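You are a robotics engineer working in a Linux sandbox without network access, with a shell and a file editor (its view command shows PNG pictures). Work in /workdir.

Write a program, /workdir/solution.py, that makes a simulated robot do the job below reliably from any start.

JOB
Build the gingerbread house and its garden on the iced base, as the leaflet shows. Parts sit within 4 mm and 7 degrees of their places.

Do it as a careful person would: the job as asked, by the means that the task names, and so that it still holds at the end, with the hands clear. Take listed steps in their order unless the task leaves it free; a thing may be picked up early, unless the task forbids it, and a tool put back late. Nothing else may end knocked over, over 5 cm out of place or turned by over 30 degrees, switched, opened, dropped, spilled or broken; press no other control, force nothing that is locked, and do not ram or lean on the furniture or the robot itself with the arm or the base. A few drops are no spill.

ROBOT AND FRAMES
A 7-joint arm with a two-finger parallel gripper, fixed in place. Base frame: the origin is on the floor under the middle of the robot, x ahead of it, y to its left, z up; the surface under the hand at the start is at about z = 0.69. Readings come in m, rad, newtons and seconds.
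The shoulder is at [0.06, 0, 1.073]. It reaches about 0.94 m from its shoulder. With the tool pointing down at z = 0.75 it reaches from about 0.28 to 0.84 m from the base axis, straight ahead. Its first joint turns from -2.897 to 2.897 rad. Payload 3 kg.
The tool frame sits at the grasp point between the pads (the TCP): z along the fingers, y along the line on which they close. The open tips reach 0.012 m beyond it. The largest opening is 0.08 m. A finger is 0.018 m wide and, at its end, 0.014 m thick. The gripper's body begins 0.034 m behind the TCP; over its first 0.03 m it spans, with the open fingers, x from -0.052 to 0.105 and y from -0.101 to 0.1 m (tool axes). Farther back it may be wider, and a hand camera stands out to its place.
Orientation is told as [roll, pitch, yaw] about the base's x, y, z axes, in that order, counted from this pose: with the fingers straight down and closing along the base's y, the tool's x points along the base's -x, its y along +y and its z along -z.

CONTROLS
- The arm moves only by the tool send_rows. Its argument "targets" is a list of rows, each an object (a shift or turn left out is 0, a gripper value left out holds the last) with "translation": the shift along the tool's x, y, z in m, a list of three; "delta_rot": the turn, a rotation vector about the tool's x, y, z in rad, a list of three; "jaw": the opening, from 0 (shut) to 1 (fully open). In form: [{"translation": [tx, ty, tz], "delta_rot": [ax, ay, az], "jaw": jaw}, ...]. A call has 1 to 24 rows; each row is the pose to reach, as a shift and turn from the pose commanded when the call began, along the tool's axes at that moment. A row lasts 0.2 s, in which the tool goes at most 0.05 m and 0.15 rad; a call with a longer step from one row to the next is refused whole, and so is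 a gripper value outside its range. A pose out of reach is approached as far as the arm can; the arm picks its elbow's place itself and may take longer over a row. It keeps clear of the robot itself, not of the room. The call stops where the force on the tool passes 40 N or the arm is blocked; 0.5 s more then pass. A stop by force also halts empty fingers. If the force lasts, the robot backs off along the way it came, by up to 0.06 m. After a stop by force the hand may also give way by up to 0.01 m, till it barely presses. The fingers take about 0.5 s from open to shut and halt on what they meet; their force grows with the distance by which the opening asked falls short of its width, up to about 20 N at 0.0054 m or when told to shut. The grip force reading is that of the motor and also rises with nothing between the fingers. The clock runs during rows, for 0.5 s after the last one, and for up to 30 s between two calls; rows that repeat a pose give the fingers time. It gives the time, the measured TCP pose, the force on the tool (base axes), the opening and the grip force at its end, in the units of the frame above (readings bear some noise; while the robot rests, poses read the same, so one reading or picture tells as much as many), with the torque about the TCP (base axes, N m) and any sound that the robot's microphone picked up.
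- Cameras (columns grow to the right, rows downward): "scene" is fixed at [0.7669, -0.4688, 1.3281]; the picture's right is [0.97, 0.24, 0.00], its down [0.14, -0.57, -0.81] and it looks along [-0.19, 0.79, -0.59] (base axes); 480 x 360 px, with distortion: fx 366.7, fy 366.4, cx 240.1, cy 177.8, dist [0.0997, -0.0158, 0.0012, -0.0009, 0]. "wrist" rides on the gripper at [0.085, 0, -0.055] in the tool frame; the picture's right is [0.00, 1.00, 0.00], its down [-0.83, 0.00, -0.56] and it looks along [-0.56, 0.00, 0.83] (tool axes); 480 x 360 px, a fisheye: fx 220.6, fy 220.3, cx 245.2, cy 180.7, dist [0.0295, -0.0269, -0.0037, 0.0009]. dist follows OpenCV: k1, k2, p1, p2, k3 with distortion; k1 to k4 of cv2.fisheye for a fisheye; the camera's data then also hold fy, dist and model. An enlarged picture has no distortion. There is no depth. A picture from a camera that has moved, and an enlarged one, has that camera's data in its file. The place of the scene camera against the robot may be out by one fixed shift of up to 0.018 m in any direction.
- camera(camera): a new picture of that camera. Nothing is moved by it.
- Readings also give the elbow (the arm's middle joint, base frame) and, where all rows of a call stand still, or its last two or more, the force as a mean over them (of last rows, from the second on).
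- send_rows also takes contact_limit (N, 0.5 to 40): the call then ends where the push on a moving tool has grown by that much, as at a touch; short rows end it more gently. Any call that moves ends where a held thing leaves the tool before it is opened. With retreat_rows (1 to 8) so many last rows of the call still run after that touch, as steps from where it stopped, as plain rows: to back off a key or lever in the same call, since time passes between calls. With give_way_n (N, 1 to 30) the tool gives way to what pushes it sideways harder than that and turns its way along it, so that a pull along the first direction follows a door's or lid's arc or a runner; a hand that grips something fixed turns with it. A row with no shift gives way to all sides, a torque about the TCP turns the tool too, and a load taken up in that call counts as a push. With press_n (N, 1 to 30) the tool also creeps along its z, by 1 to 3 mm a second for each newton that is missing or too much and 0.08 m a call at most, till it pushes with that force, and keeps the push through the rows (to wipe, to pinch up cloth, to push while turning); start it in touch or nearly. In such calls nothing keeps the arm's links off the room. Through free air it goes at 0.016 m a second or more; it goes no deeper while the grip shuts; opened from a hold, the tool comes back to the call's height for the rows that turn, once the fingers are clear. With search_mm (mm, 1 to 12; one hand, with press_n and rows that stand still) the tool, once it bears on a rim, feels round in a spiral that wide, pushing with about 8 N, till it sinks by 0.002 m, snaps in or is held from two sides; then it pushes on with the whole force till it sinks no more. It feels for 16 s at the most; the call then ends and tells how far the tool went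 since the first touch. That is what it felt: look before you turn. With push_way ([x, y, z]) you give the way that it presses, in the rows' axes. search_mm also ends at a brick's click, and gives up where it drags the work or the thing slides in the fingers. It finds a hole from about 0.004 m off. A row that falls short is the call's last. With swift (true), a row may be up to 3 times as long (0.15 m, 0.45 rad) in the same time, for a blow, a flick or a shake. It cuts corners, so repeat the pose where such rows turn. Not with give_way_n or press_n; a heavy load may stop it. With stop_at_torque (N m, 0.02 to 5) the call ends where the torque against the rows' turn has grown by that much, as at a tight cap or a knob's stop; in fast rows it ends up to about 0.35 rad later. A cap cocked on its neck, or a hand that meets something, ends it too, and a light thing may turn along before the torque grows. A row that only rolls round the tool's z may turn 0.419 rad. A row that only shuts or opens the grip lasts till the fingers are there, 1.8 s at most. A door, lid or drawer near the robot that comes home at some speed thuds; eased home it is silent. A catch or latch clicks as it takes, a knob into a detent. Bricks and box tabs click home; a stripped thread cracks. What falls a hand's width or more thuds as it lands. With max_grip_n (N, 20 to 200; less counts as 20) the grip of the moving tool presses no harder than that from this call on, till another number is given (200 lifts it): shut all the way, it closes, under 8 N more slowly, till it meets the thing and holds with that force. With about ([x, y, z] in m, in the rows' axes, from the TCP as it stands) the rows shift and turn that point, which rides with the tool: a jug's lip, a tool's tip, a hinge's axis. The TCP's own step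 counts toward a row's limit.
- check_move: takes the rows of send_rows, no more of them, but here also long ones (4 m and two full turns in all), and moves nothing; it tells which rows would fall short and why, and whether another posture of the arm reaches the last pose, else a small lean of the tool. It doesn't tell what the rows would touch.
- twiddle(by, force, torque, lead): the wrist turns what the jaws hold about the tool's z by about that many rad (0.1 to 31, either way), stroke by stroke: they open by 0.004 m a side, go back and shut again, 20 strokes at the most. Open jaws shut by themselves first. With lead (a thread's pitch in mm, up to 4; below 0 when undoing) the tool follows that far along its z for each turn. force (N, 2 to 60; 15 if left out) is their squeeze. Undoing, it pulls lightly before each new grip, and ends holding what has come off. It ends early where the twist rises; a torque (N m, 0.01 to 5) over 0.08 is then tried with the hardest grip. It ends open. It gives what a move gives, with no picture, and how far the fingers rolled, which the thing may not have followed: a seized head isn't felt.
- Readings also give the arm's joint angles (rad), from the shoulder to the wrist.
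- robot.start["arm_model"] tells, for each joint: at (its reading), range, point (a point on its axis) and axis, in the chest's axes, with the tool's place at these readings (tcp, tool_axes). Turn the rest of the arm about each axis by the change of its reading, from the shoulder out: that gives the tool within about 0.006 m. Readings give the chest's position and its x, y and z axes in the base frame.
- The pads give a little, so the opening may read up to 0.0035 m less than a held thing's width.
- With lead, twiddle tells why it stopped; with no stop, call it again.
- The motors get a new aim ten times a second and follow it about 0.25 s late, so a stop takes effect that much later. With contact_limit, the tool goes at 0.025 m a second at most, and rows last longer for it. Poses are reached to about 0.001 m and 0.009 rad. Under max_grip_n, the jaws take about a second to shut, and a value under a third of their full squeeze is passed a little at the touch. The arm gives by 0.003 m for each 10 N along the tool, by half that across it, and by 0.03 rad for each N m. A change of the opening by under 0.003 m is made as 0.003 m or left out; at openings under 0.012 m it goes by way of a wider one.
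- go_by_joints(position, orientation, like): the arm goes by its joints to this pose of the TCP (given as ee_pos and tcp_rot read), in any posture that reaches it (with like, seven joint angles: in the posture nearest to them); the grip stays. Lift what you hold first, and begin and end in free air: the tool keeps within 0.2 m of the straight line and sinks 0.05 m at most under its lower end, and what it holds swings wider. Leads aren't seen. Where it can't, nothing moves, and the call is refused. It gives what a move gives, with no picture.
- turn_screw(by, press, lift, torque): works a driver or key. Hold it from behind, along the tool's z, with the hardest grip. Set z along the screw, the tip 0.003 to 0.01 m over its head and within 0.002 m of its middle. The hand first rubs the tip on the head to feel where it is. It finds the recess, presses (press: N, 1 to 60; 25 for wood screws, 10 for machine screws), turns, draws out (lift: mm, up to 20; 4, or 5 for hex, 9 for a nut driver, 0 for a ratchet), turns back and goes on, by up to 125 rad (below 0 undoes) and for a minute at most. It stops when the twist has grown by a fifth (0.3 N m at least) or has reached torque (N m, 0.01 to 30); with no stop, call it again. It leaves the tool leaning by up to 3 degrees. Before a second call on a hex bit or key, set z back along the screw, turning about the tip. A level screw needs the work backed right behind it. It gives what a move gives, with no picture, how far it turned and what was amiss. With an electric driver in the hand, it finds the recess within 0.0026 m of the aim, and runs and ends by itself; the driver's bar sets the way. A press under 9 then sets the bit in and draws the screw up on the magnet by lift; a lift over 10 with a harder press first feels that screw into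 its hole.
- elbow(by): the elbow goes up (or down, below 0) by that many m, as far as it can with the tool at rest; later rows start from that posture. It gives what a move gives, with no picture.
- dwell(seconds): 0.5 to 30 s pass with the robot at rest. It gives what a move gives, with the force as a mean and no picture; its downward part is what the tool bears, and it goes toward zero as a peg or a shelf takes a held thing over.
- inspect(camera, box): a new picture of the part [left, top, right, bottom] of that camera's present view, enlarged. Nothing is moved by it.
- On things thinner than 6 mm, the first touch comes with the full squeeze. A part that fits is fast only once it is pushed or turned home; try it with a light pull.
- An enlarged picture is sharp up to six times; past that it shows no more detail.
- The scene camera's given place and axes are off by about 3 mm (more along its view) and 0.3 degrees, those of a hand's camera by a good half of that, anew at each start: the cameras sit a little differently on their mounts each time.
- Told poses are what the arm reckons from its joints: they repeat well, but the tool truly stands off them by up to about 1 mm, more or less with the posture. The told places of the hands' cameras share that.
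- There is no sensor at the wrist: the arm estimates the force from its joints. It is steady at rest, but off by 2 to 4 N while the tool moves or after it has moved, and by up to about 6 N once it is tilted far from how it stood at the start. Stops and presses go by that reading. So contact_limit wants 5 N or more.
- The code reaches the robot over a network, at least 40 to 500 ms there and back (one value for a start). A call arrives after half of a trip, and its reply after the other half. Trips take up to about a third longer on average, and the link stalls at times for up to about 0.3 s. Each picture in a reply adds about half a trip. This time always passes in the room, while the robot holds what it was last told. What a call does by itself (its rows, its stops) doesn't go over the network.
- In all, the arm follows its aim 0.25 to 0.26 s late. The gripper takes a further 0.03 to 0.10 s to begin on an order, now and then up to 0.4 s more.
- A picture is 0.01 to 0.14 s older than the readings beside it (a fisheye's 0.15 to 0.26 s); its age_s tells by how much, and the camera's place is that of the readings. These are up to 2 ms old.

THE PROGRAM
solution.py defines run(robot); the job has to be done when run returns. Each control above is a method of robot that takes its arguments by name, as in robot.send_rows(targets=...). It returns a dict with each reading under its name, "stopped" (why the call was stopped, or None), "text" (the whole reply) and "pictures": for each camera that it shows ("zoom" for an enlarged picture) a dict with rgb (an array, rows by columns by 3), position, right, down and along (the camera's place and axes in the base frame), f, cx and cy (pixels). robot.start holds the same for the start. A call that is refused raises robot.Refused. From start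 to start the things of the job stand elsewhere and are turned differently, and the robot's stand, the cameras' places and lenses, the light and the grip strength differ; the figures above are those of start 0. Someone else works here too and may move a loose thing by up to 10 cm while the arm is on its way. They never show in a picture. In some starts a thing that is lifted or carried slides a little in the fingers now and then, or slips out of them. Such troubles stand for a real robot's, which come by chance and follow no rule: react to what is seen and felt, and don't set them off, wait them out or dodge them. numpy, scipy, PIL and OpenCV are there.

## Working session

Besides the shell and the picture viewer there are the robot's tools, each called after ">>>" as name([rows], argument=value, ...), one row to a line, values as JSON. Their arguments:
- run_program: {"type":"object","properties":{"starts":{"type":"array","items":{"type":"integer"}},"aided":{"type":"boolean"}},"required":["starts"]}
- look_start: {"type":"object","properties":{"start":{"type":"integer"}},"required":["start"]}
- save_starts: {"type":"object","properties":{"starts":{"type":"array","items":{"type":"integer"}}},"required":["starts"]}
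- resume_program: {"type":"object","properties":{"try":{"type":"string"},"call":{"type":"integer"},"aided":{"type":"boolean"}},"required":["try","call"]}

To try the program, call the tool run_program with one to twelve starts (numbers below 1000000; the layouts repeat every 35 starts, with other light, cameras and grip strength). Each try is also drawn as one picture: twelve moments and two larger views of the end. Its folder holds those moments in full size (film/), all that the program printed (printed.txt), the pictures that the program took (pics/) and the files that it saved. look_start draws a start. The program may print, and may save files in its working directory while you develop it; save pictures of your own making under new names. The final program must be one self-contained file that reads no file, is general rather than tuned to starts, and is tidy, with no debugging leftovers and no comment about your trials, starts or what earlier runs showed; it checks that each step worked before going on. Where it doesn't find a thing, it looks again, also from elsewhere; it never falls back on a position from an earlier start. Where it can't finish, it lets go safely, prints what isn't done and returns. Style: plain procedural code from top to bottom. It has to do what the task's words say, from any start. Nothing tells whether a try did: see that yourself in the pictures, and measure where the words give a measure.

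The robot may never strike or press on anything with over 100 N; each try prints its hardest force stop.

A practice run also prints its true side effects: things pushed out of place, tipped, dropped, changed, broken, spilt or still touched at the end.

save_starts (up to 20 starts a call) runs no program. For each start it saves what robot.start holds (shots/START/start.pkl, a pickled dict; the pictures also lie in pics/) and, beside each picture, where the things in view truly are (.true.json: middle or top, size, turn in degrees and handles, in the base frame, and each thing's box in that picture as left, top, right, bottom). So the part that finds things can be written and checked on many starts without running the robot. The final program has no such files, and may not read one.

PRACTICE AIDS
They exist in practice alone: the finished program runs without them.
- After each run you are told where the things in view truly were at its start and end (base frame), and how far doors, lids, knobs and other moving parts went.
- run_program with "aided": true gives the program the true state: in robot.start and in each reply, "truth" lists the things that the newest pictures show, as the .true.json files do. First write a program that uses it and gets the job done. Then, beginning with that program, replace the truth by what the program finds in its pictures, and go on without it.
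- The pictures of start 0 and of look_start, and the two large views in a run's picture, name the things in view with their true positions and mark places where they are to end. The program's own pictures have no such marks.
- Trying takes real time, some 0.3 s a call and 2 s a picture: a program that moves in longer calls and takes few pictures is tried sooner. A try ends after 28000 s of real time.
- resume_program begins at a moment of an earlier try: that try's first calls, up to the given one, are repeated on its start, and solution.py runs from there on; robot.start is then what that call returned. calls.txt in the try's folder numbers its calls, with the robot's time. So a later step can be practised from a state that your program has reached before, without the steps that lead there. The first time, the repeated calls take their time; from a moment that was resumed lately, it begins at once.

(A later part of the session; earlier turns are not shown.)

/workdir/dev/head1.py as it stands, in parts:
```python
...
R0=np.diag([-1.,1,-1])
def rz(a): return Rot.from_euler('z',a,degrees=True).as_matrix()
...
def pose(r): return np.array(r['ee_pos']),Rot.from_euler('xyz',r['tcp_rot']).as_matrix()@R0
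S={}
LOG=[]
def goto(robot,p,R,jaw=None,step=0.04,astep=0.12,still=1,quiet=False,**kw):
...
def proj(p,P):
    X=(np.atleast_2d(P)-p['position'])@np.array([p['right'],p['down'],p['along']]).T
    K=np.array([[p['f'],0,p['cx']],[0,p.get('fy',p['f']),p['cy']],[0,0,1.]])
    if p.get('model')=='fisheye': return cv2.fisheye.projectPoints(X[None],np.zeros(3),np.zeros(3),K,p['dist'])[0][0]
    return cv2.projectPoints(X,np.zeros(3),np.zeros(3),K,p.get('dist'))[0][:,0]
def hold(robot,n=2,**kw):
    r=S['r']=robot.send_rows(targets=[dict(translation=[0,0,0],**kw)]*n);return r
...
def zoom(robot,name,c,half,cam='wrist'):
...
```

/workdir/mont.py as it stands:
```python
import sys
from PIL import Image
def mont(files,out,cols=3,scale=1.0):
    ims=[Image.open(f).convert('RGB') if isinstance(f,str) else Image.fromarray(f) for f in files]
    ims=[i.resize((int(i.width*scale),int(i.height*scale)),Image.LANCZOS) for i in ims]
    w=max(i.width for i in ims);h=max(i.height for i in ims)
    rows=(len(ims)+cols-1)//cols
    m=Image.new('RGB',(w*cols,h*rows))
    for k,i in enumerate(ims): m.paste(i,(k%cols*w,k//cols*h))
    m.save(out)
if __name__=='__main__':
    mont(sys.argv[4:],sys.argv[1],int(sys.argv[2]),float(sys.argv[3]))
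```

View /workdir/pics/a.png

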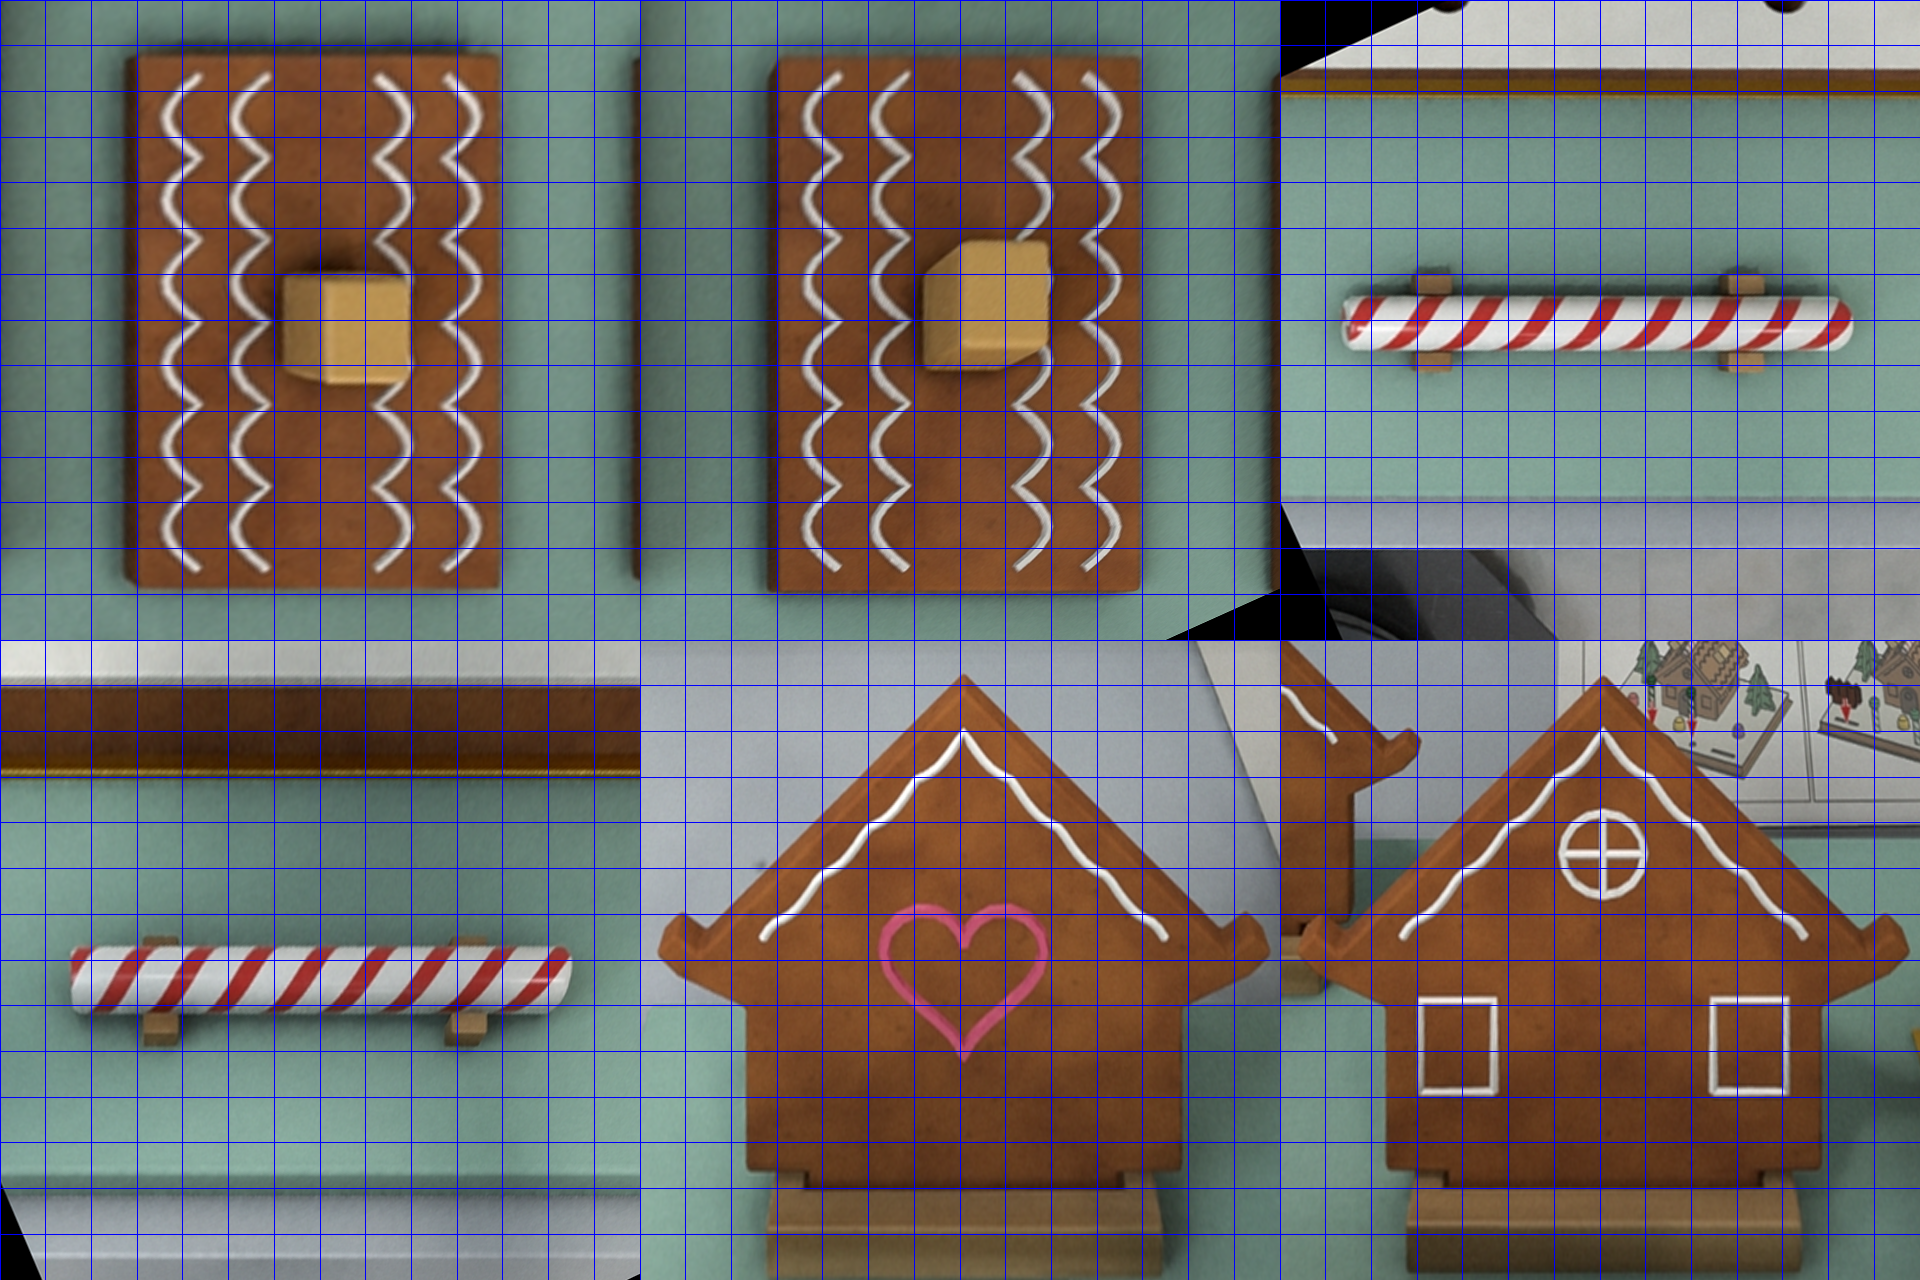

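```bash
cd /workdir
cat dev/head1.py > solution.py; cat >> solution.py <<'E'
def run(robot):
    S['r']=robot.start
    g=[t for t in robot.start['truth'] if t['name']=='heart gable'][0]
    K=rz(g['yaw']);O=np.array([*g['centre'][:2],0.702])
    def kit(*v): return O+K@np.array(v)/1e3
    R=K@rz(90)@R0
    goto(robot,kit(335,-150,300),R)
    print(robot.check_move(targets=[dict(translation=[0,0,.1]),dict(translation=[-.6,0,.1]),dict(translation=[0,0,.1],delta_rot=[0,0,2.5])]))
    r=robot.elbow(by=.3);S['r']=r;print(r['text'])
    LOG.append(('fish',robot.camera(camera='wrist')['pictures']['wrist'],pose(r),0,0))
    goto(robot,kit(150,-150,250),R,still=2)
    LOG.append(('fish',robot.camera(camera='wrist')['pictures']['wrist'],pose(S['r']),0,0))
    R=K@rz(180)@R0
    goto(robot,kit(130,0,240),R,still=2)
    r=robot.elbow(by=.3);S['r']=r;print(r['joint angles'])
    zoom(robot,'back',kit(70,-120,40),.12)
    goto(robot,kit(540,60,250),R,still=2)
    goto(robot,kit(640,60,200),R,still=2)
    zoom(robot,'back',kit(590,-20,40),.1)
    R=K@rz(90)@R0
    P=kit(335,-95,160)
    goto(robot,P,R)
    for k in range(3): goto(robot,P,R,still=0)
    for k in range(1,4):
        for j in range(2): goto(robot,P-[0,0,.004*k],R,still=0)
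    for k in range(4):
        for j in range(2): goto(robot,P+K@[.0005*(k%2),.0005*(k//2),-.012],R,still=0)
    R=K@rz(0)@R0
    goto(robot,kit(655,-170,160),R,jaw=.5)
    goto(robot,kit(655,-170,22),R,step=.02)
    hold(robot,5,jaw=0)
    goto(robot,kit(655,-170,60),R,step=.02)
    zoom(robot,'roof',kit(655,-170,50),.07)
    goto(robot,kit(655,-170,22),R,step=.01)
    hold(robot,3,jaw=.5)
    goto(robot,kit(655,-170,160),R)
E
```

```text
(no output)
```

>>> run_program(starts=[19], aided=true)

```text
start 19: the program ran to its end; ended at 49 s after 38 calls; force stops 0; side effects: gh roof1 broken; picture: runs/009_start19/film.png
truly, at the start (base frame, m): heart gable middle [0.19, 0.721, 0.762], turned -45.0 degrees; window gable middle [0.222, 0.583, 0.762], turned -45.0 degrees; house wall middle [0.095, 0.625, 0.736], turned -45.0 degrees; fence piece middle [0.045, 0.576, 0.724], turned -45.0 degrees; tree foot middle [0.576, 0.349, 0.736], turned -45.0 degrees; house wall middle [0.162, 0.523, 0.736], turned -45.0 degrees; fence piece middle [0.116, 0.477, 0.724], turned -45.0 degrees; tree foot middle [0.639, 0.286, 0.736], turned -45.0 degrees; chocolate door middle [0.293, 0.639, 0.731], turned -45.0 degrees; tree top middle [0.53, 0.303, 0.739], turned -45.0 degrees; candy post middle [0.699, 0.226, 0.737], turned -45.0 degrees; roof panel middle [0.452, 0.219, 0.714], turned -45.0 degrees; tree top middle [0.593, 0.24, 0.739], turned -45.0 degrees; candy post middle [0.653, 0.18, 0.737], turned -45.0 degrees; roof panel middle [0.533, 0.137, 0.714], turned -45.0 degrees; red gumdrop middle [0.303, 0.204, 0.716], turned -45.0 degrees
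truly, at the end (base frame, m): heart gable middle [0.19, 0.721, 0.762], turned -45.0 degrees; window gable middle [0.222, 0.583, 0.762], turned -45.0 degrees; house wall middle [0.095, 0.625, 0.736], turned -45.0 degrees; fence piece middle [0.045, 0.576, 0.724], turned -45.0 degrees; tree foot middle [0.576, 0.349, 0.736], turned -45.0 degrees; house wall middle [0.162, 0.523, 0.736], turned -45.0 degrees; fence piece middle [0.116, 0.477, 0.724], turned -45.0 degrees; tree foot middle [0.639, 0.286, 0.736], turned -45.0 degrees; chocolate door middle [0.293, 0.639, 0.731], turned -45.0 degrees; tree top middle [0.53, 0.303, 0.739], turned -45.0 degrees; candy post middle [0.699, 0.226, 0.737], turned -45.0 degrees; roof panel middle [0.452, 0.219, 0.714], turned -45.0 degrees; tree top middle [0.593, 0.24, 0.739], turned -45.0 degrees; candy post middle [0.653, 0.18, 0.737], turned -45.0 degrees; roof panel middle [0.534, 0.137, 0.714], turned -45.0 degrees; red gumdrop middle [0.303, 0.204, 0.716], turned -45.0 degrees
   3.6] None [0.5, 0.5, 1.2] 0.0799 0.0 [1.126, 0.279, -0.171, 2.349, 0.087, 0.522, 0.098]
goto [0.359  0.417  0.8539] err [-0.71  0.06 -0.1 ] [5.7 0.  3.6] None [1.8, 0.8, -0.2] 0.0799 0.1 [1.122, 0.278, -0.166, 2.356, 0.098, 0.511, 0.089]
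goto [0.36   0.4172 0.8498] err [ 0.29  0.26 -0.2 ] [-4.2  0.  -5.4] None [1.5, 0.5, 0.3] 0.0799 0.1 [1.162, 0.293, -0.204, 2.347, 0.113, 0.513, 0.089]
goto [0.3592 0.417  0.8501] err [-0.51  0.06  0.1 ] [5.7 0.  3.6] None [0.7, 1.6, -0.8] 0.0799 0.3 [1.155, 0.29, -0.197, 2.354, 0.12, 0.503, 0.073]
goto [0.3603 0.4161 0.85  ] err [ 0.59 -0.84  0.  ] [-5.7  0.  -5.4] None [1.4, -1.0, -0.4] 0.0799 0.1 [1.161, 0.291, -0.204, 2.351, 0.112, 0.513, 0.089]
goto [0.3597 0.4169 0.8499] err [-0.01 -0.04 -0.1 ] [3.5 0.7 3.6] None [1.9, 0.9, 0.7] 0.0799 0.1 [1.155, 0.29, -0.195, 2.354, 0.12, 0.503, 0.073]
goto [0.36   0.4169 0.8499] err [-0.06  0.31 -0.1 ] [-4.2 -0.   3.6] None [0.2, 0.9, 0.3] 0.0799 0.0 [1.159, 0.291, -0.201, 2.349, 0.11, 0.513, 0.082]
goto [0.36   0.417  0.8501] err [-0.06  0.41  0.1 ] [ 5.7 -0.  -5.4] None [1.4, -0.1, -0.5] 0.0799 0.1 [1.155, 0.29, -0.197, 2.354, 0.12, 0.504, 0.08]
goto [0.3598 0.4169 0.85  ] err [-0.26 -0.4   0.  ] [-5.7 -1.4  3.6] None [2.3, 1.6, -0.2] 0.0799 0.0 [1.159, 0.291, -0.201, 2.349, 0.108, 0.513, 0.082]
goto [0.3607 0.4173 0.8499] err [ 0.64  0.   -0.1 ] [ 3.5  0.7 -5.4] None [0.0, -0.8, 0.5] 0.0799 0.2 [1.154, 0.291, -0.197, 2.351, 0.12, 0.504, 0.08]
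goto [0.3606 0.4173 0.85  ] err [0.19 0.36 0.  ] [3.5 0.7 3.6] None [1.0, 0.3, 0.7] 0.0799 0.0 [1.154, 0.29, -0.195, 2.351, 0.119, 0.504, 0.072]
goto [0.3598 0.417  0.8501] err [-0.61  0.06  0.1 ] [-4.2 -0.   3.6] None [2.1, 1.5, 0.0] 0.0799 0.1 [1.159, 0.291, -0.201, 2.349, 0.108, 0.513, 0.082]
goto [0.5323 0.1366 0.8627] err [-0.65 -1.04  0.7 ] [ 2.1 -0.7 -3.6] None [1.2, 1.8, 0.2] 0.0401 0.0 [0.927, 0.257, -0.616, 2.423, 0.3, 0.529, 0.855]
goto [0.5321 0.1374 0.7235] err [-0.85 -0.24 -0.5 ] [ 2.8 -0.  -1.6] None [0.4, 0.2, 0.5] 0.0401 0.1 [0.663, 0.63, -0.279, 2.307, 0.644, 0.278, 0.597]
goto [0.533  0.1375 0.762 ] err [ 0.05 -0.14  0.  ] [ 0.7  0.7 -1.6] None [3.0, 0.7, 0.7] 0.0192 24.0 [0.759, 0.532, -0.389, 2.347, 0.602, 0.353, 0.635]
goto [0.5328 0.1375 0.7242] err [-0.15 -0.14  0.2 ] [ 2.8 -0.  -3.6] None [1.6, 0.2, 0.1] 0.0192 24.0 [0.684, 0.634, -0.297, 2.302, 0.67, 0.286, 0.579]
goto [0.5337 0.1378 0.8612] err [ 0.75  0.16 -0.8 ] [2.8 0.  3.4] None [0.9, 0.8, -0.3] 0.0401 0.1 [0.93, 0.265, -0.616, 2.416, 0.309, 0.529, 0.843]
```

```bash
cd /workdir; d=$(ls -d runs/* | tail -1); echo $d; sed "s/'truth.*//" $d/printed.txt | cut -c1-700 | sed 's/^goto [^e]*err\(.*\)None.*/\1/' | head -48; python3 mont.py pics/a.png 4 1 $d/pics/*[1-9]_wrist.png $d/pics/*zoom.png
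```

```text
runs/009_start19
 [-0.31 -0.25  0.1 ] [1.4 1.4 0.6] 
{'stopped': None, 'text': 'would fall short: row 2, 3 (row 2: the arm is stretched; short by 0.25 m and 0.0 rad; another posture of the arm reaches the last pose)', 'would fall short': 'row 2, 3 (row 2: the arm is stretched; short by 0.25 m and 0.0 rad; another posture of the arm reaches the last pose)', 
time_s: 3.4
ee_pos: [0.3205, 0.3779, 1.002]
tcp_rot: [0.002, 0.0, 0.784]
force: [0.4, 1.2, 0.3]
ft_torque: [0.08, -0.1, -0.1]
width: 0.0799
grasp_force: 0.0
joint angles: [1.14, -0.175, -0.173, 2.459, -0.037, 0.855, 0.211]
elbow: [0.0831, 0.0171, 1.398]
out of reach, approached as far as the arm can: row 1
chest position: [-0.0002, -0.0001, 1.0731]
chest axes: [[1.0, 0.0, 0.0], [0.0, 1.0, 0.0], [0.0, 0.0, 1.0]]
 [ 0.2   0.13 -0.8 ] [-3.5 -0.7  3.6] 
 [ 0.38 -0.08  0.3 ] [ 1.4  1.4 -5.2] 
[1.096, 0.496, 0.155, 1.719, -0.089, 0.932, -1.066]
 [0.14 0.41 1.  ] [ 2.1 -2.1  1.8] 
 [ 0.43  0.42 -0.2 ] [ 1.4 -1.4  1.8] 
 [ 0.49  0.06 -0.1 ] [-5.   0.7  3.6] 
 [-0.31 -0.14  0.1 ] [ 5.   0.7 -3.4] 
 [-0.51 -0.14 -0.1 ] [-5.  -0.7 -3.4] 
 [0.89 0.06 0.1 ] [5.7 0.  5.6] 
 [-0.21  0.16  0.6 ] [-5.7  0.  -3.4] 
 [-0.21 -0.24 -0.5 ] [ 3.5  0.7 -3.4] 
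 [0.79 0.06 0.3 ] [-4.2 -0.   3.6] 
 [-0.71  0.06 -0.1 ] [5.7 0.  3.6] 
 [ 0.29  0.26 -0.2 ] [-4.2  0.  -5.4] 
 [-0.51  0.06  0.1 ] [5.7 0.  3.6] 
 [ 0.59 -0.84  0.  ] [-5.7  0.  -5.4] 
 [-0.01 -0.04 -0.1 ] [3.5 0.7 3.6] 
 [-0.06  0.31 -0.1 ] [-4.2 -0.   3.6] 
 [-0.06  0.41  0.1 ] [ 5.7 -0.  -5.4] 
 [-0.26 -0.4   0.  ] [-5.7 -1.4  3.6] 
 [ 0.64  0.   -0.1 ] [ 3.5  0.7 -5.4] 
 [0.19 0.36 0.  ] [3.5 0.7 3.6] 
 [-0.61  0.06  0.1 ] [-4.2 -0.   3.6] 
 [-0.65 -1.04  0.7 ] [ 2.1 -0.7 -3.6] 
 [-0.85 -0.24 -0.5 ] [ 2.8 -0.  -1.6] 
 [ 0.05 -0.14  0.  ] [ 0.7  0.7 -1.6] 
 [-0.15 -0.14  0.2 ] [ 2.8 -0.  -3.6] 
 [ 0.75  0.16 -0.8 ] [2.8 0.  3.4] 
```

View /workdir/pics/a.png

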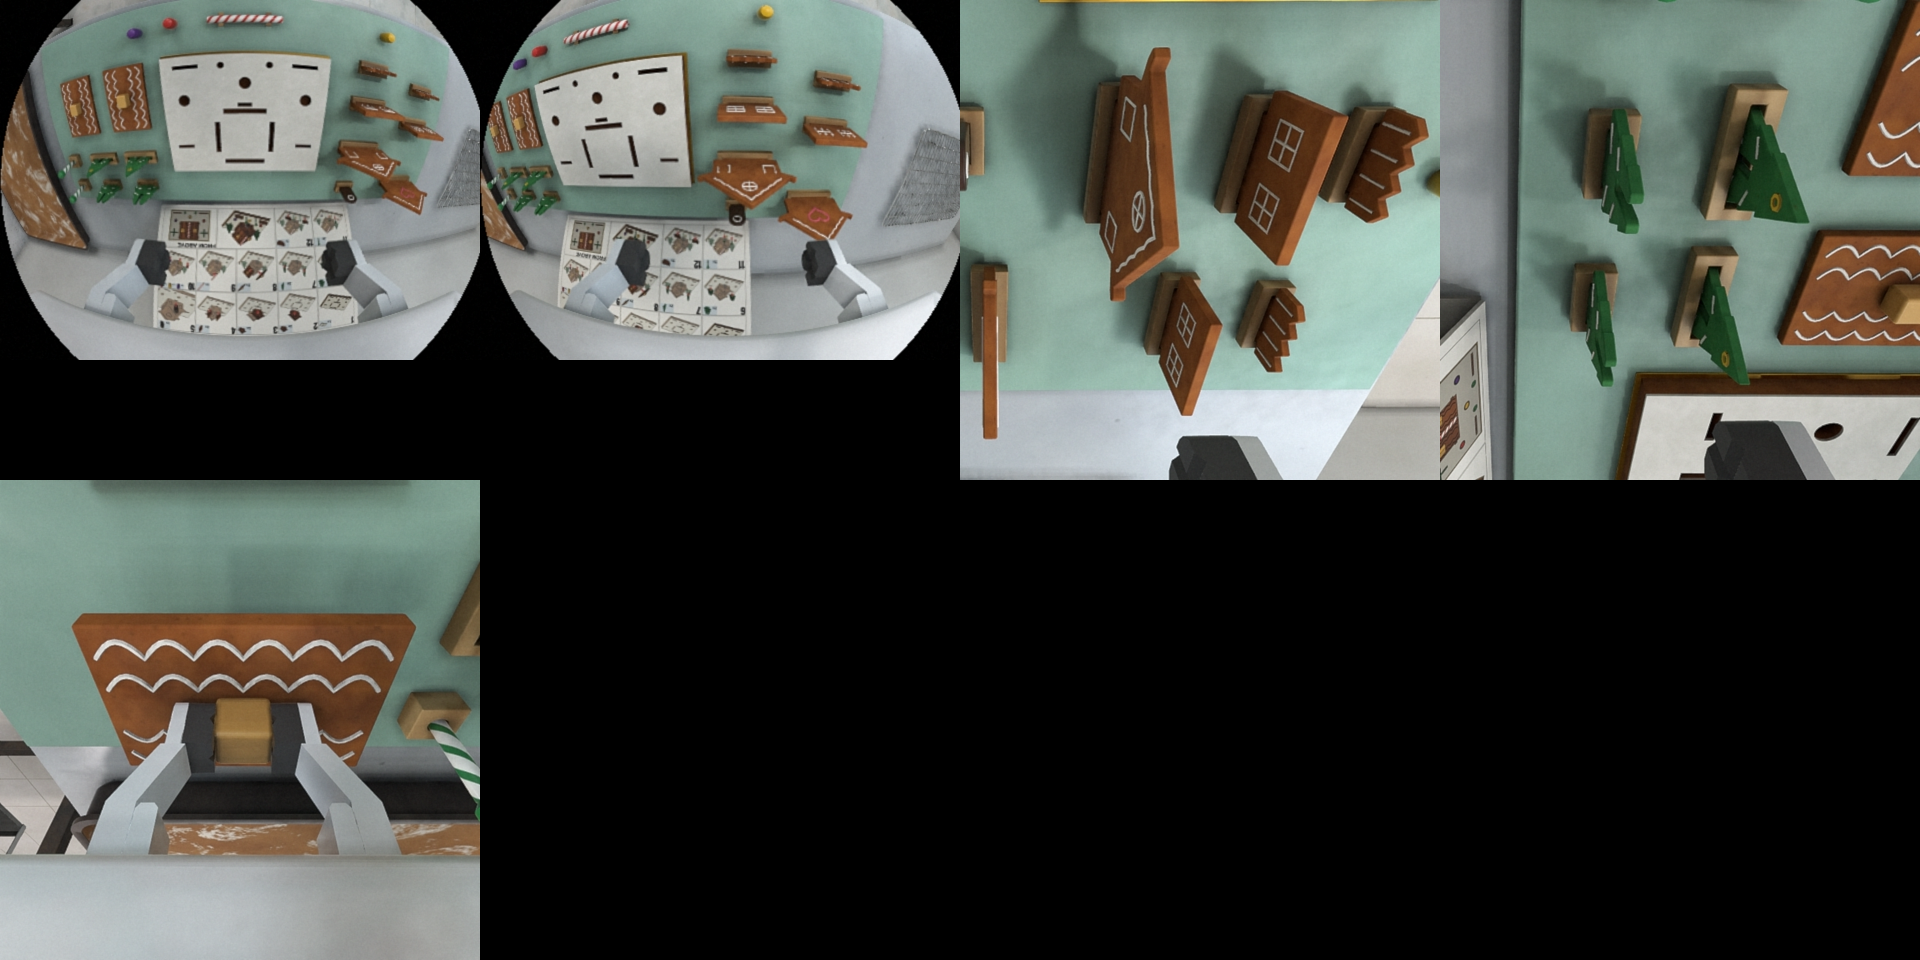

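```bash
cd /workdir; cat dev/head1.py > solution.py; cat >> solution.py <<'E'
def run(robot):
    S['r']=robot.start
    g=[t for t in robot.start['truth'] if t['name']=='heart gable'][0]
    K=rz(g['yaw']);O=np.array([*g['centre'][:2],0.702])
    def kit(*v): return O+K@np.array(v)/1e3
    def state(tag,x):
        p=robot.inspect(camera='scene',box=box(x))
        print(tag,S['r']['width'],S['r']['grasp_force'],S['r']['force'],[(t['centre'],t['size']) for t in p['truth'] if t['name']=='roof panel'],S['r'].get('sound'))
    def box(x):
        uv=proj(robot.start['pictures']['scene'],kit(x,-170,20))[0]
        return [int(uv[0]-40),int(uv[1]-30),int(uv[0]+40),int(uv[1]+30)]
    R=K@rz(90)@R0
    goto(robot,kit(335,-95,200),R,quiet=True)
    goto(robot,kit(335,-95,160),R,quiet=True)
    p0,Ra=pose(S['r'])
    for d in [(0,0,0)]*2+[(.25,0,0)]*5+[(-.25,0,0)]*5+[(0,.25,0)]*6+[(0,-.25,0)]*6+[(0,0,1)]*6:
        r=S['r']=robot.send_rows(targets=[dict(translation=[v/1e3 for v in d])])
        p,Rm=pose(r)
        print(d,np.round(Ra.T@(p-p0)*1e3,2),np.round(Rot.from_matrix(Ra.T@Rm).as_rotvec()*1e3),r['joint angles'])
    R=K@rz(0)@R0
    x=655
    goto(robot,kit(x,-170,160),R,jaw=.4,quiet=True)
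    goto(robot,kit(x,-170,24),R,step=.02,quiet=True)
    state('open',x)
    for wd in (22,19,16,13,0):
        hold(robot,4,jaw=wd/80);state(wd,x)
    hold(robot,3,jaw=.4)
    goto(robot,kit(x,-170,160),R,quiet=True)
    x=540
    goto(robot,kit(x,-170,160),R,jaw=.4,quiet=True)
    goto(robot,kit(x,-170,24),R,step=.02,quiet=True)
    S['r']=robot.send_rows(targets=[dict(jaw=0)]*8,max_grip_n=20);state('max20',x)
    goto(robot,kit(x,-170,50),R,step=.01,quiet=True);state('lifted',x)
    goto(robot,kit(x,-170,24.5),R,step=.005,quiet=True);state('down',x)
    hold(robot,3,jaw=.4)
    goto(robot,kit(x,-170,160),R,quiet=True);state('end',x)
E
```

```text
(no output)
```

>>> run_program(starts=[19], aided=true)

```text
start 19: the program ran to its end; ended at 62 s after 58 calls; force stops 0; side effects: none; picture: runs/010_start19/film.png
truly, at the start (base frame, m): heart gable middle [0.19, 0.721, 0.762], turned -45.0 degrees; window gable middle [0.222, 0.583, 0.762], turned -45.0 degrees; house wall middle [0.095, 0.625, 0.736], turned -45.0 degrees; fence piece middle [0.045, 0.576, 0.724], turned -45.0 degrees; tree foot middle [0.576, 0.349, 0.736], turned -45.0 degrees; house wall middle [0.162, 0.523, 0.736], turned -45.0 degrees; fence piece middle [0.116, 0.477, 0.724], turned -45.0 degrees; tree foot middle [0.639, 0.286, 0.736], turned -45.0 degrees; chocolate door middle [0.293, 0.639, 0.731], turned -45.0 degrees; tree top middle [0.53, 0.303, 0.739], turned -45.0 degrees; candy post middle [0.699, 0.226, 0.737], turned -45.0 degrees; roof panel middle [0.452, 0.219, 0.714], turned -45.0 degrees; tree top middle [0.593, 0.24, 0.739], turned -45.0 degrees; candy post middle [0.653, 0.18, 0.737], turned -45.0 degrees; roof panel middle [0.533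, 0.137, 0.714], turned -45.0 degrees; red gumdrop middle [0.303, 0.204, 0.716], turned -45.0 degrees
truly, at the end (base frame, m): heart gable middle [0.19, 0.721, 0.762], turned -45.0 degrees; window gable middle [0.222, 0.583, 0.762], turned -45.0 degrees; house wall middle [0.095, 0.625, 0.736], turned -45.0 degrees; fence piece middle [0.045, 0.576, 0.724], turned -45.0 degrees; tree foot middle [0.576, 0.349, 0.736], turned -45.0 degrees; house wall middle [0.162, 0.523, 0.736], turned -45.0 degrees; fence piece middle [0.116, 0.477, 0.724], turned -45.0 degrees; tree foot middle [0.639, 0.286, 0.736], turned -45.0 degrees; tree top middle [0.53, 0.303, 0.739], turned -45.0 degrees; candy post middle [0.699, 0.226, 0.737], turned -45.0 degrees; roof panel middle [0.452, 0.219, 0.714], turned -45.0 degrees; tree top middle [0.593, 0.24, 0.739], turned -45.0 degrees; candy post middle [0.653, 0.18, 0.737], turned -45.0 degrees; roof panel middle [0.533, 0.138, 0.714], turned -45.0 degrees; red gumdrop middle [0.303, 0.204, 0.716], turned -45.0 degrees; yellow gumdrop middle [0.06, 0.445, 0.716], turned -145.0 degrees
0.57 1.27 0.  ] [0. 0. 0.] [1.035, 0.253, -0.082, 2.358, 0.049, 0.527, 0.129]
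(0, -0.25, 0) [0.43 1.27 0.01] [0. 0. 0.] [1.035, 0.253, -0.082, 2.358, 0.049, 0.527, 0.129]
(0, -0.25, 0) [0.43 1.27 0.01] [0. 0. 0.] [1.035, 0.253, -0.082, 2.358, 0.049, 0.527, 0.129]
(0, -0.25, 0) [0.43 1.27 0.01] [0. 0. 0.] [1.035, 0.253, -0.082, 2.358, 0.049, 0.527, 0.129]
(0, -0.25, 0) [0.5 1.2 0. ] [0. 0. 0.] [1.035, 0.253, -0.082, 2.358, 0.049, 0.527, 0.129]
(0, -0.25, 0) [-0.28  0.57  0.1 ] [0. 0. 0.] [1.033, 0.255, -0.082, 2.354, 0.049, 0.529, 0.127]
(0, -0.25, 0) [-0.35  0.64  0.1 ] [0. 0. 0.] [1.033, 0.255, -0.082, 2.354, 0.049, 0.529, 0.127]
(0, 0, 1) [-0.35  0.21  1.5 ] [0. 0. 0.] [1.031, 0.258, -0.082, 2.356, 0.051, 0.524, 0.127]
(0, 0, 1) [-0.27  0.41  2.6 ] [0. 0. 0.] [1.031, 0.26, -0.08, 2.356, 0.051, 0.522, 0.127]
(0, 0, 1) [-0.34  0.34  3.4 ] [0. 0. 0.] [1.031, 0.264, -0.08, 2.356, 0.051, 0.52, 0.126]
(0, 0, 1) [-0.27  0.26  4.5 ] [0. 0. 0.] [1.031, 0.265, -0.08, 2.356, 0.051, 0.517, 0.126]
(0, 0, 1) [-0.26  0.25  5.8 ] [0. 0. 0.] [1.031, 0.267, -0.08, 2.356, 0.052, 0.515, 0.126]
(0, 0, 1) [0.02 0.39 6.6 ] [0. 0. 0.] [1.031, 0.271, -0.08, 2.356, 0.052, 0.513, 0.126]
open 0.0317 0.0 [1.8, 1.0, 2.1] [([0.452, 0.219, 0.714], [0.08, 0.118, 0.024]), ([0.533, 0.137, 0.714], [0.08, 0.118, 0.024])] None
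22 0.0221 0.3 [1.5, 0.7, 0.5] [([0.452, 0.219, 0.714], [0.08, 0.118, 0.024]), ([0.533, 0.138, 0.714], [0.08, 0.118, 0.024])] None
19 0.0216 8.5 [1.5, 0.7, 0.3] [([0.452, 0.219, 0.714], [0.08, 0.118, 0.024]), ([0.533, 0.138, 0.714], [0.08, 0.118, 0.024])] None
16 0.0211 13.9 [1.5, 0.8, 0.4] [([0.452, 0.219, 0.714], [0.08, 0.118, 0.024]), ([0.533, 0.138, 0.714], [0.08, 0.118, 0.024])] None
13 0.0206 22.1 [1.5, 0.7, 0.4] [([0.452, 0.219, 0.714], [0.08, 0.118, 0.024]), ([0.533, 0.138, 0.714], [0.08, 0.118, 0.024])] None
0 0.0204 22.5 [1.5, 0.8, 0.4] [([0.452, 0.219, 0.714], [0.08, 0.118, 0.024]), ([0.533, 0.138, 0.714], [0.08, 0.118, 0.024])] None
max20 0.0211 18.7 [1.2, 0.6, 3.1] [([0.453, 0.219, 0.714], [0.08, 0.118, 0.024]), ([0.533, 0.138, 0.714], [0.08, 0.118, 0.024])] None
lifted 0.0211 18.1 [1.1, 1.0, -1.6] [([0.451, 0.219, 0.739], [0.08, 0.118, 0.024]), ([0.533, 0.138, 0.714], [0.08, 0.118, 0.024])] None
down 0.0211 18.8 [2.1, -0.1, 1.6] [([0.452, 0.219, 0.714], [0.08, 0.118, 0.024]), ([0.533, 0.138, 0.714], [0.08, 0.118, 0.024])] None
end 0.0322 0.1 [1.5, 0.1, 0.1] [([0.452, 0.219, 0.714], [0.08, 0.118, 0.024]), ([0.533, 0.138, 0.714], [0.08, 0.118, 0.024])] None
```

```bash
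cd /workdir; d=$(ls -d runs/* | tail -1); echo $d; head -32 $d/printed.txt; python3 mont.py pics/a.png 5 .7 $d/pics/*zoom.png
```

```text
runs/010_start19
(0, 0, 0) [0.14 0.14 0.1 ] [0. 0. 0.] [1.033, 0.253, -0.082, 2.358, 0.051, 0.527, 0.126]
(0, 0, 0) [0.14 0.14 0.1 ] [0. 0. 0.] [1.033, 0.253, -0.082, 2.358, 0.051, 0.527, 0.126]
(0.25, 0, 0) [0.14 0.14 0.1 ] [0. 0. 0.] [1.033, 0.253, -0.082, 2.358, 0.051, 0.527, 0.126]
(0.25, 0, 0) [0.14 0.14 0.1 ] [0. 0. 0.] [1.033, 0.253, -0.082, 2.358, 0.051, 0.527, 0.126]
(0.25, 0, 0) [0.14 0.14 0.1 ] [0. 0. 0.] [1.033, 0.253, -0.082, 2.358, 0.051, 0.527, 0.126]
(0.25, 0, 0) [ 1.06  0.35 -0.  ] [0. 0. 0.] [1.035, 0.251, -0.082, 2.36, 0.049, 0.525, 0.127]
(0.25, 0, 0) [ 0.99  0.28 -0.  ] [0. 0. 0.] [1.033, 0.253, -0.082, 2.36, 0.049, 0.525, 0.127]
(-0.25, 0, 0) [ 0.99  0.28 -0.  ] [0. 0. 0.] [1.033, 0.253, -0.082, 2.36, 0.049, 0.525, 0.127]
(-0.25, 0, 0) [ 1.06  0.35 -0.  ] [0. 0. 0.] [1.033, 0.253, -0.082, 2.36, 0.049, 0.525, 0.127]
(-0.25, 0, 0) [ 0.99  0.28 -0.  ] [0. 0. 0.] [1.033, 0.253, -0.082, 2.36, 0.049, 0.525, 0.127]
(-0.25, 0, 0) [ 0.28 -0.28 -0.  ] [0. 0. 0.] [1.033, 0.253, -0.082, 2.358, 0.051, 0.527, 0.126]
(-0.25, 0, 0) [ 0.28 -0.28 -0.  ] [0. 0. 0.] [1.033, 0.253, -0.082, 2.358, 0.049, 0.527, 0.126]
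(0, 0.25, 0) [-0.56  0.57  0.  ] [0. 0. 0.] [1.033, 0.255, -0.082, 2.354, 0.049, 0.529, 0.127]
(0, 0.25, 0) [-0.56  0.57  0.  ] [0. 0. 0.] [1.033, 0.255, -0.082, 2.354, 0.049, 0.529, 0.127]
(0, 0.25, 0) [-0.56  0.57  0.  ] [0. 0. 0.] [1.033, 0.255, -0.082, 2.354, 0.049, 0.529, 0.127]
(0, 0.25, 0) [ 0.5   1.34 -0.09] [0. 0. 0.] [1.035, 0.253, -0.082, 2.358, 0.049, 0.527, 0.129]
(0, 0.25, 0) [0.57 1.27 0.  ] [0. 0. 0.] [1.035, 0.253, -0.082, 2.358, 0.049, 0.527, 0.129]
(0, 0.25, 0) [0.57 1.27 0.  ] [0. 0. 0.] [1.035, 0.253, -0.082, 2.358, 0.049, 0.527, 0.129]
(0, -0.25, 0) [0.43 1.27 0.01] [0. 0. 0.] [1.035, 0.253, -0.082, 2.358, 0.049, 0.527, 0.129]
(0, -0.25, 0) [0.43 1.27 0.01] [0. 0. 0.] [1.035, 0.253, -0.082, 2.358, 0.049, 0.527, 0.129]
(0, -0.25, 0) [0.43 1.27 0.01] [0. 0. 0.] [1.035, 0.253, -0.082, 2.358, 0.049, 0.527, 0.129]
(0, -0.25, 0) [0.5 1.2 0. ] [0. 0. 0.] [1.035, 0.253, -0.082, 2.358, 0.049, 0.527, 0.129]
(0, -0.25, 0) [-0.28  0.57  0.1 ] [0. 0. 0.] [1.033, 0.255, -0.082, 2.354, 0.049, 0.529, 0.127]
(0, -0.25, 0) [-0.35  0.64  0.1 ] [0. 0. 0.] [1.033, 0.255, -0.082, 2.354, 0.049, 0.529, 0.127]
(0, 0, 1) [-0.35  0.21  1.5 ] [0. 0. 0.] [1.031, 0.258, -0.082, 2.356, 0.051, 0.524, 0.127]
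(0, 0, 1) [-0.27  0.41  2.6 ] [0. 0. 0.] [1.031, 0.26, -0.08, 2.356, 0.051, 0.522, 0.127]
(0, 0, 1) [-0.34  0.34  3.4 ] [0. 0. 0.] [1.031, 0.264, -0.08, 2.356, 0.051, 0.52, 0.126]
(0, 0, 1) [-0.27  0.26  4.5 ] [0. 0. 0.] [1.031, 0.265, -0.08, 2.356, 0.051, 0.517, 0.126]
(0, 0, 1) [-0.26  0.25  5.8 ] [0. 0. 0.] [1.031, 0.267, -0.08, 2.356, 0.052, 0.515, 0.126]
(0, 0, 1) [0.02 0.39 6.6 ] [0. 0. 0.] [1.031, 0.271, -0.08, 2.356, 0.052, 0.513, 0.126]
open 0.0317 0.0 [1.8, 1.0, 2.1] [([0.452, 0.219, 0.714], [0.08, 0.118, 0.024]), ([0.533, 0.137, 0.714], [0.08, 0.118, 0.024])] None
22 0.0221 0.3 [1.5, 0.7, 0.5] [([0.452, 0.219, 0.714], [0.08, 0.118, 0.024]), ([0.533, 0.138, 0.714], [0.08, 0.118, 0.024])] None
```

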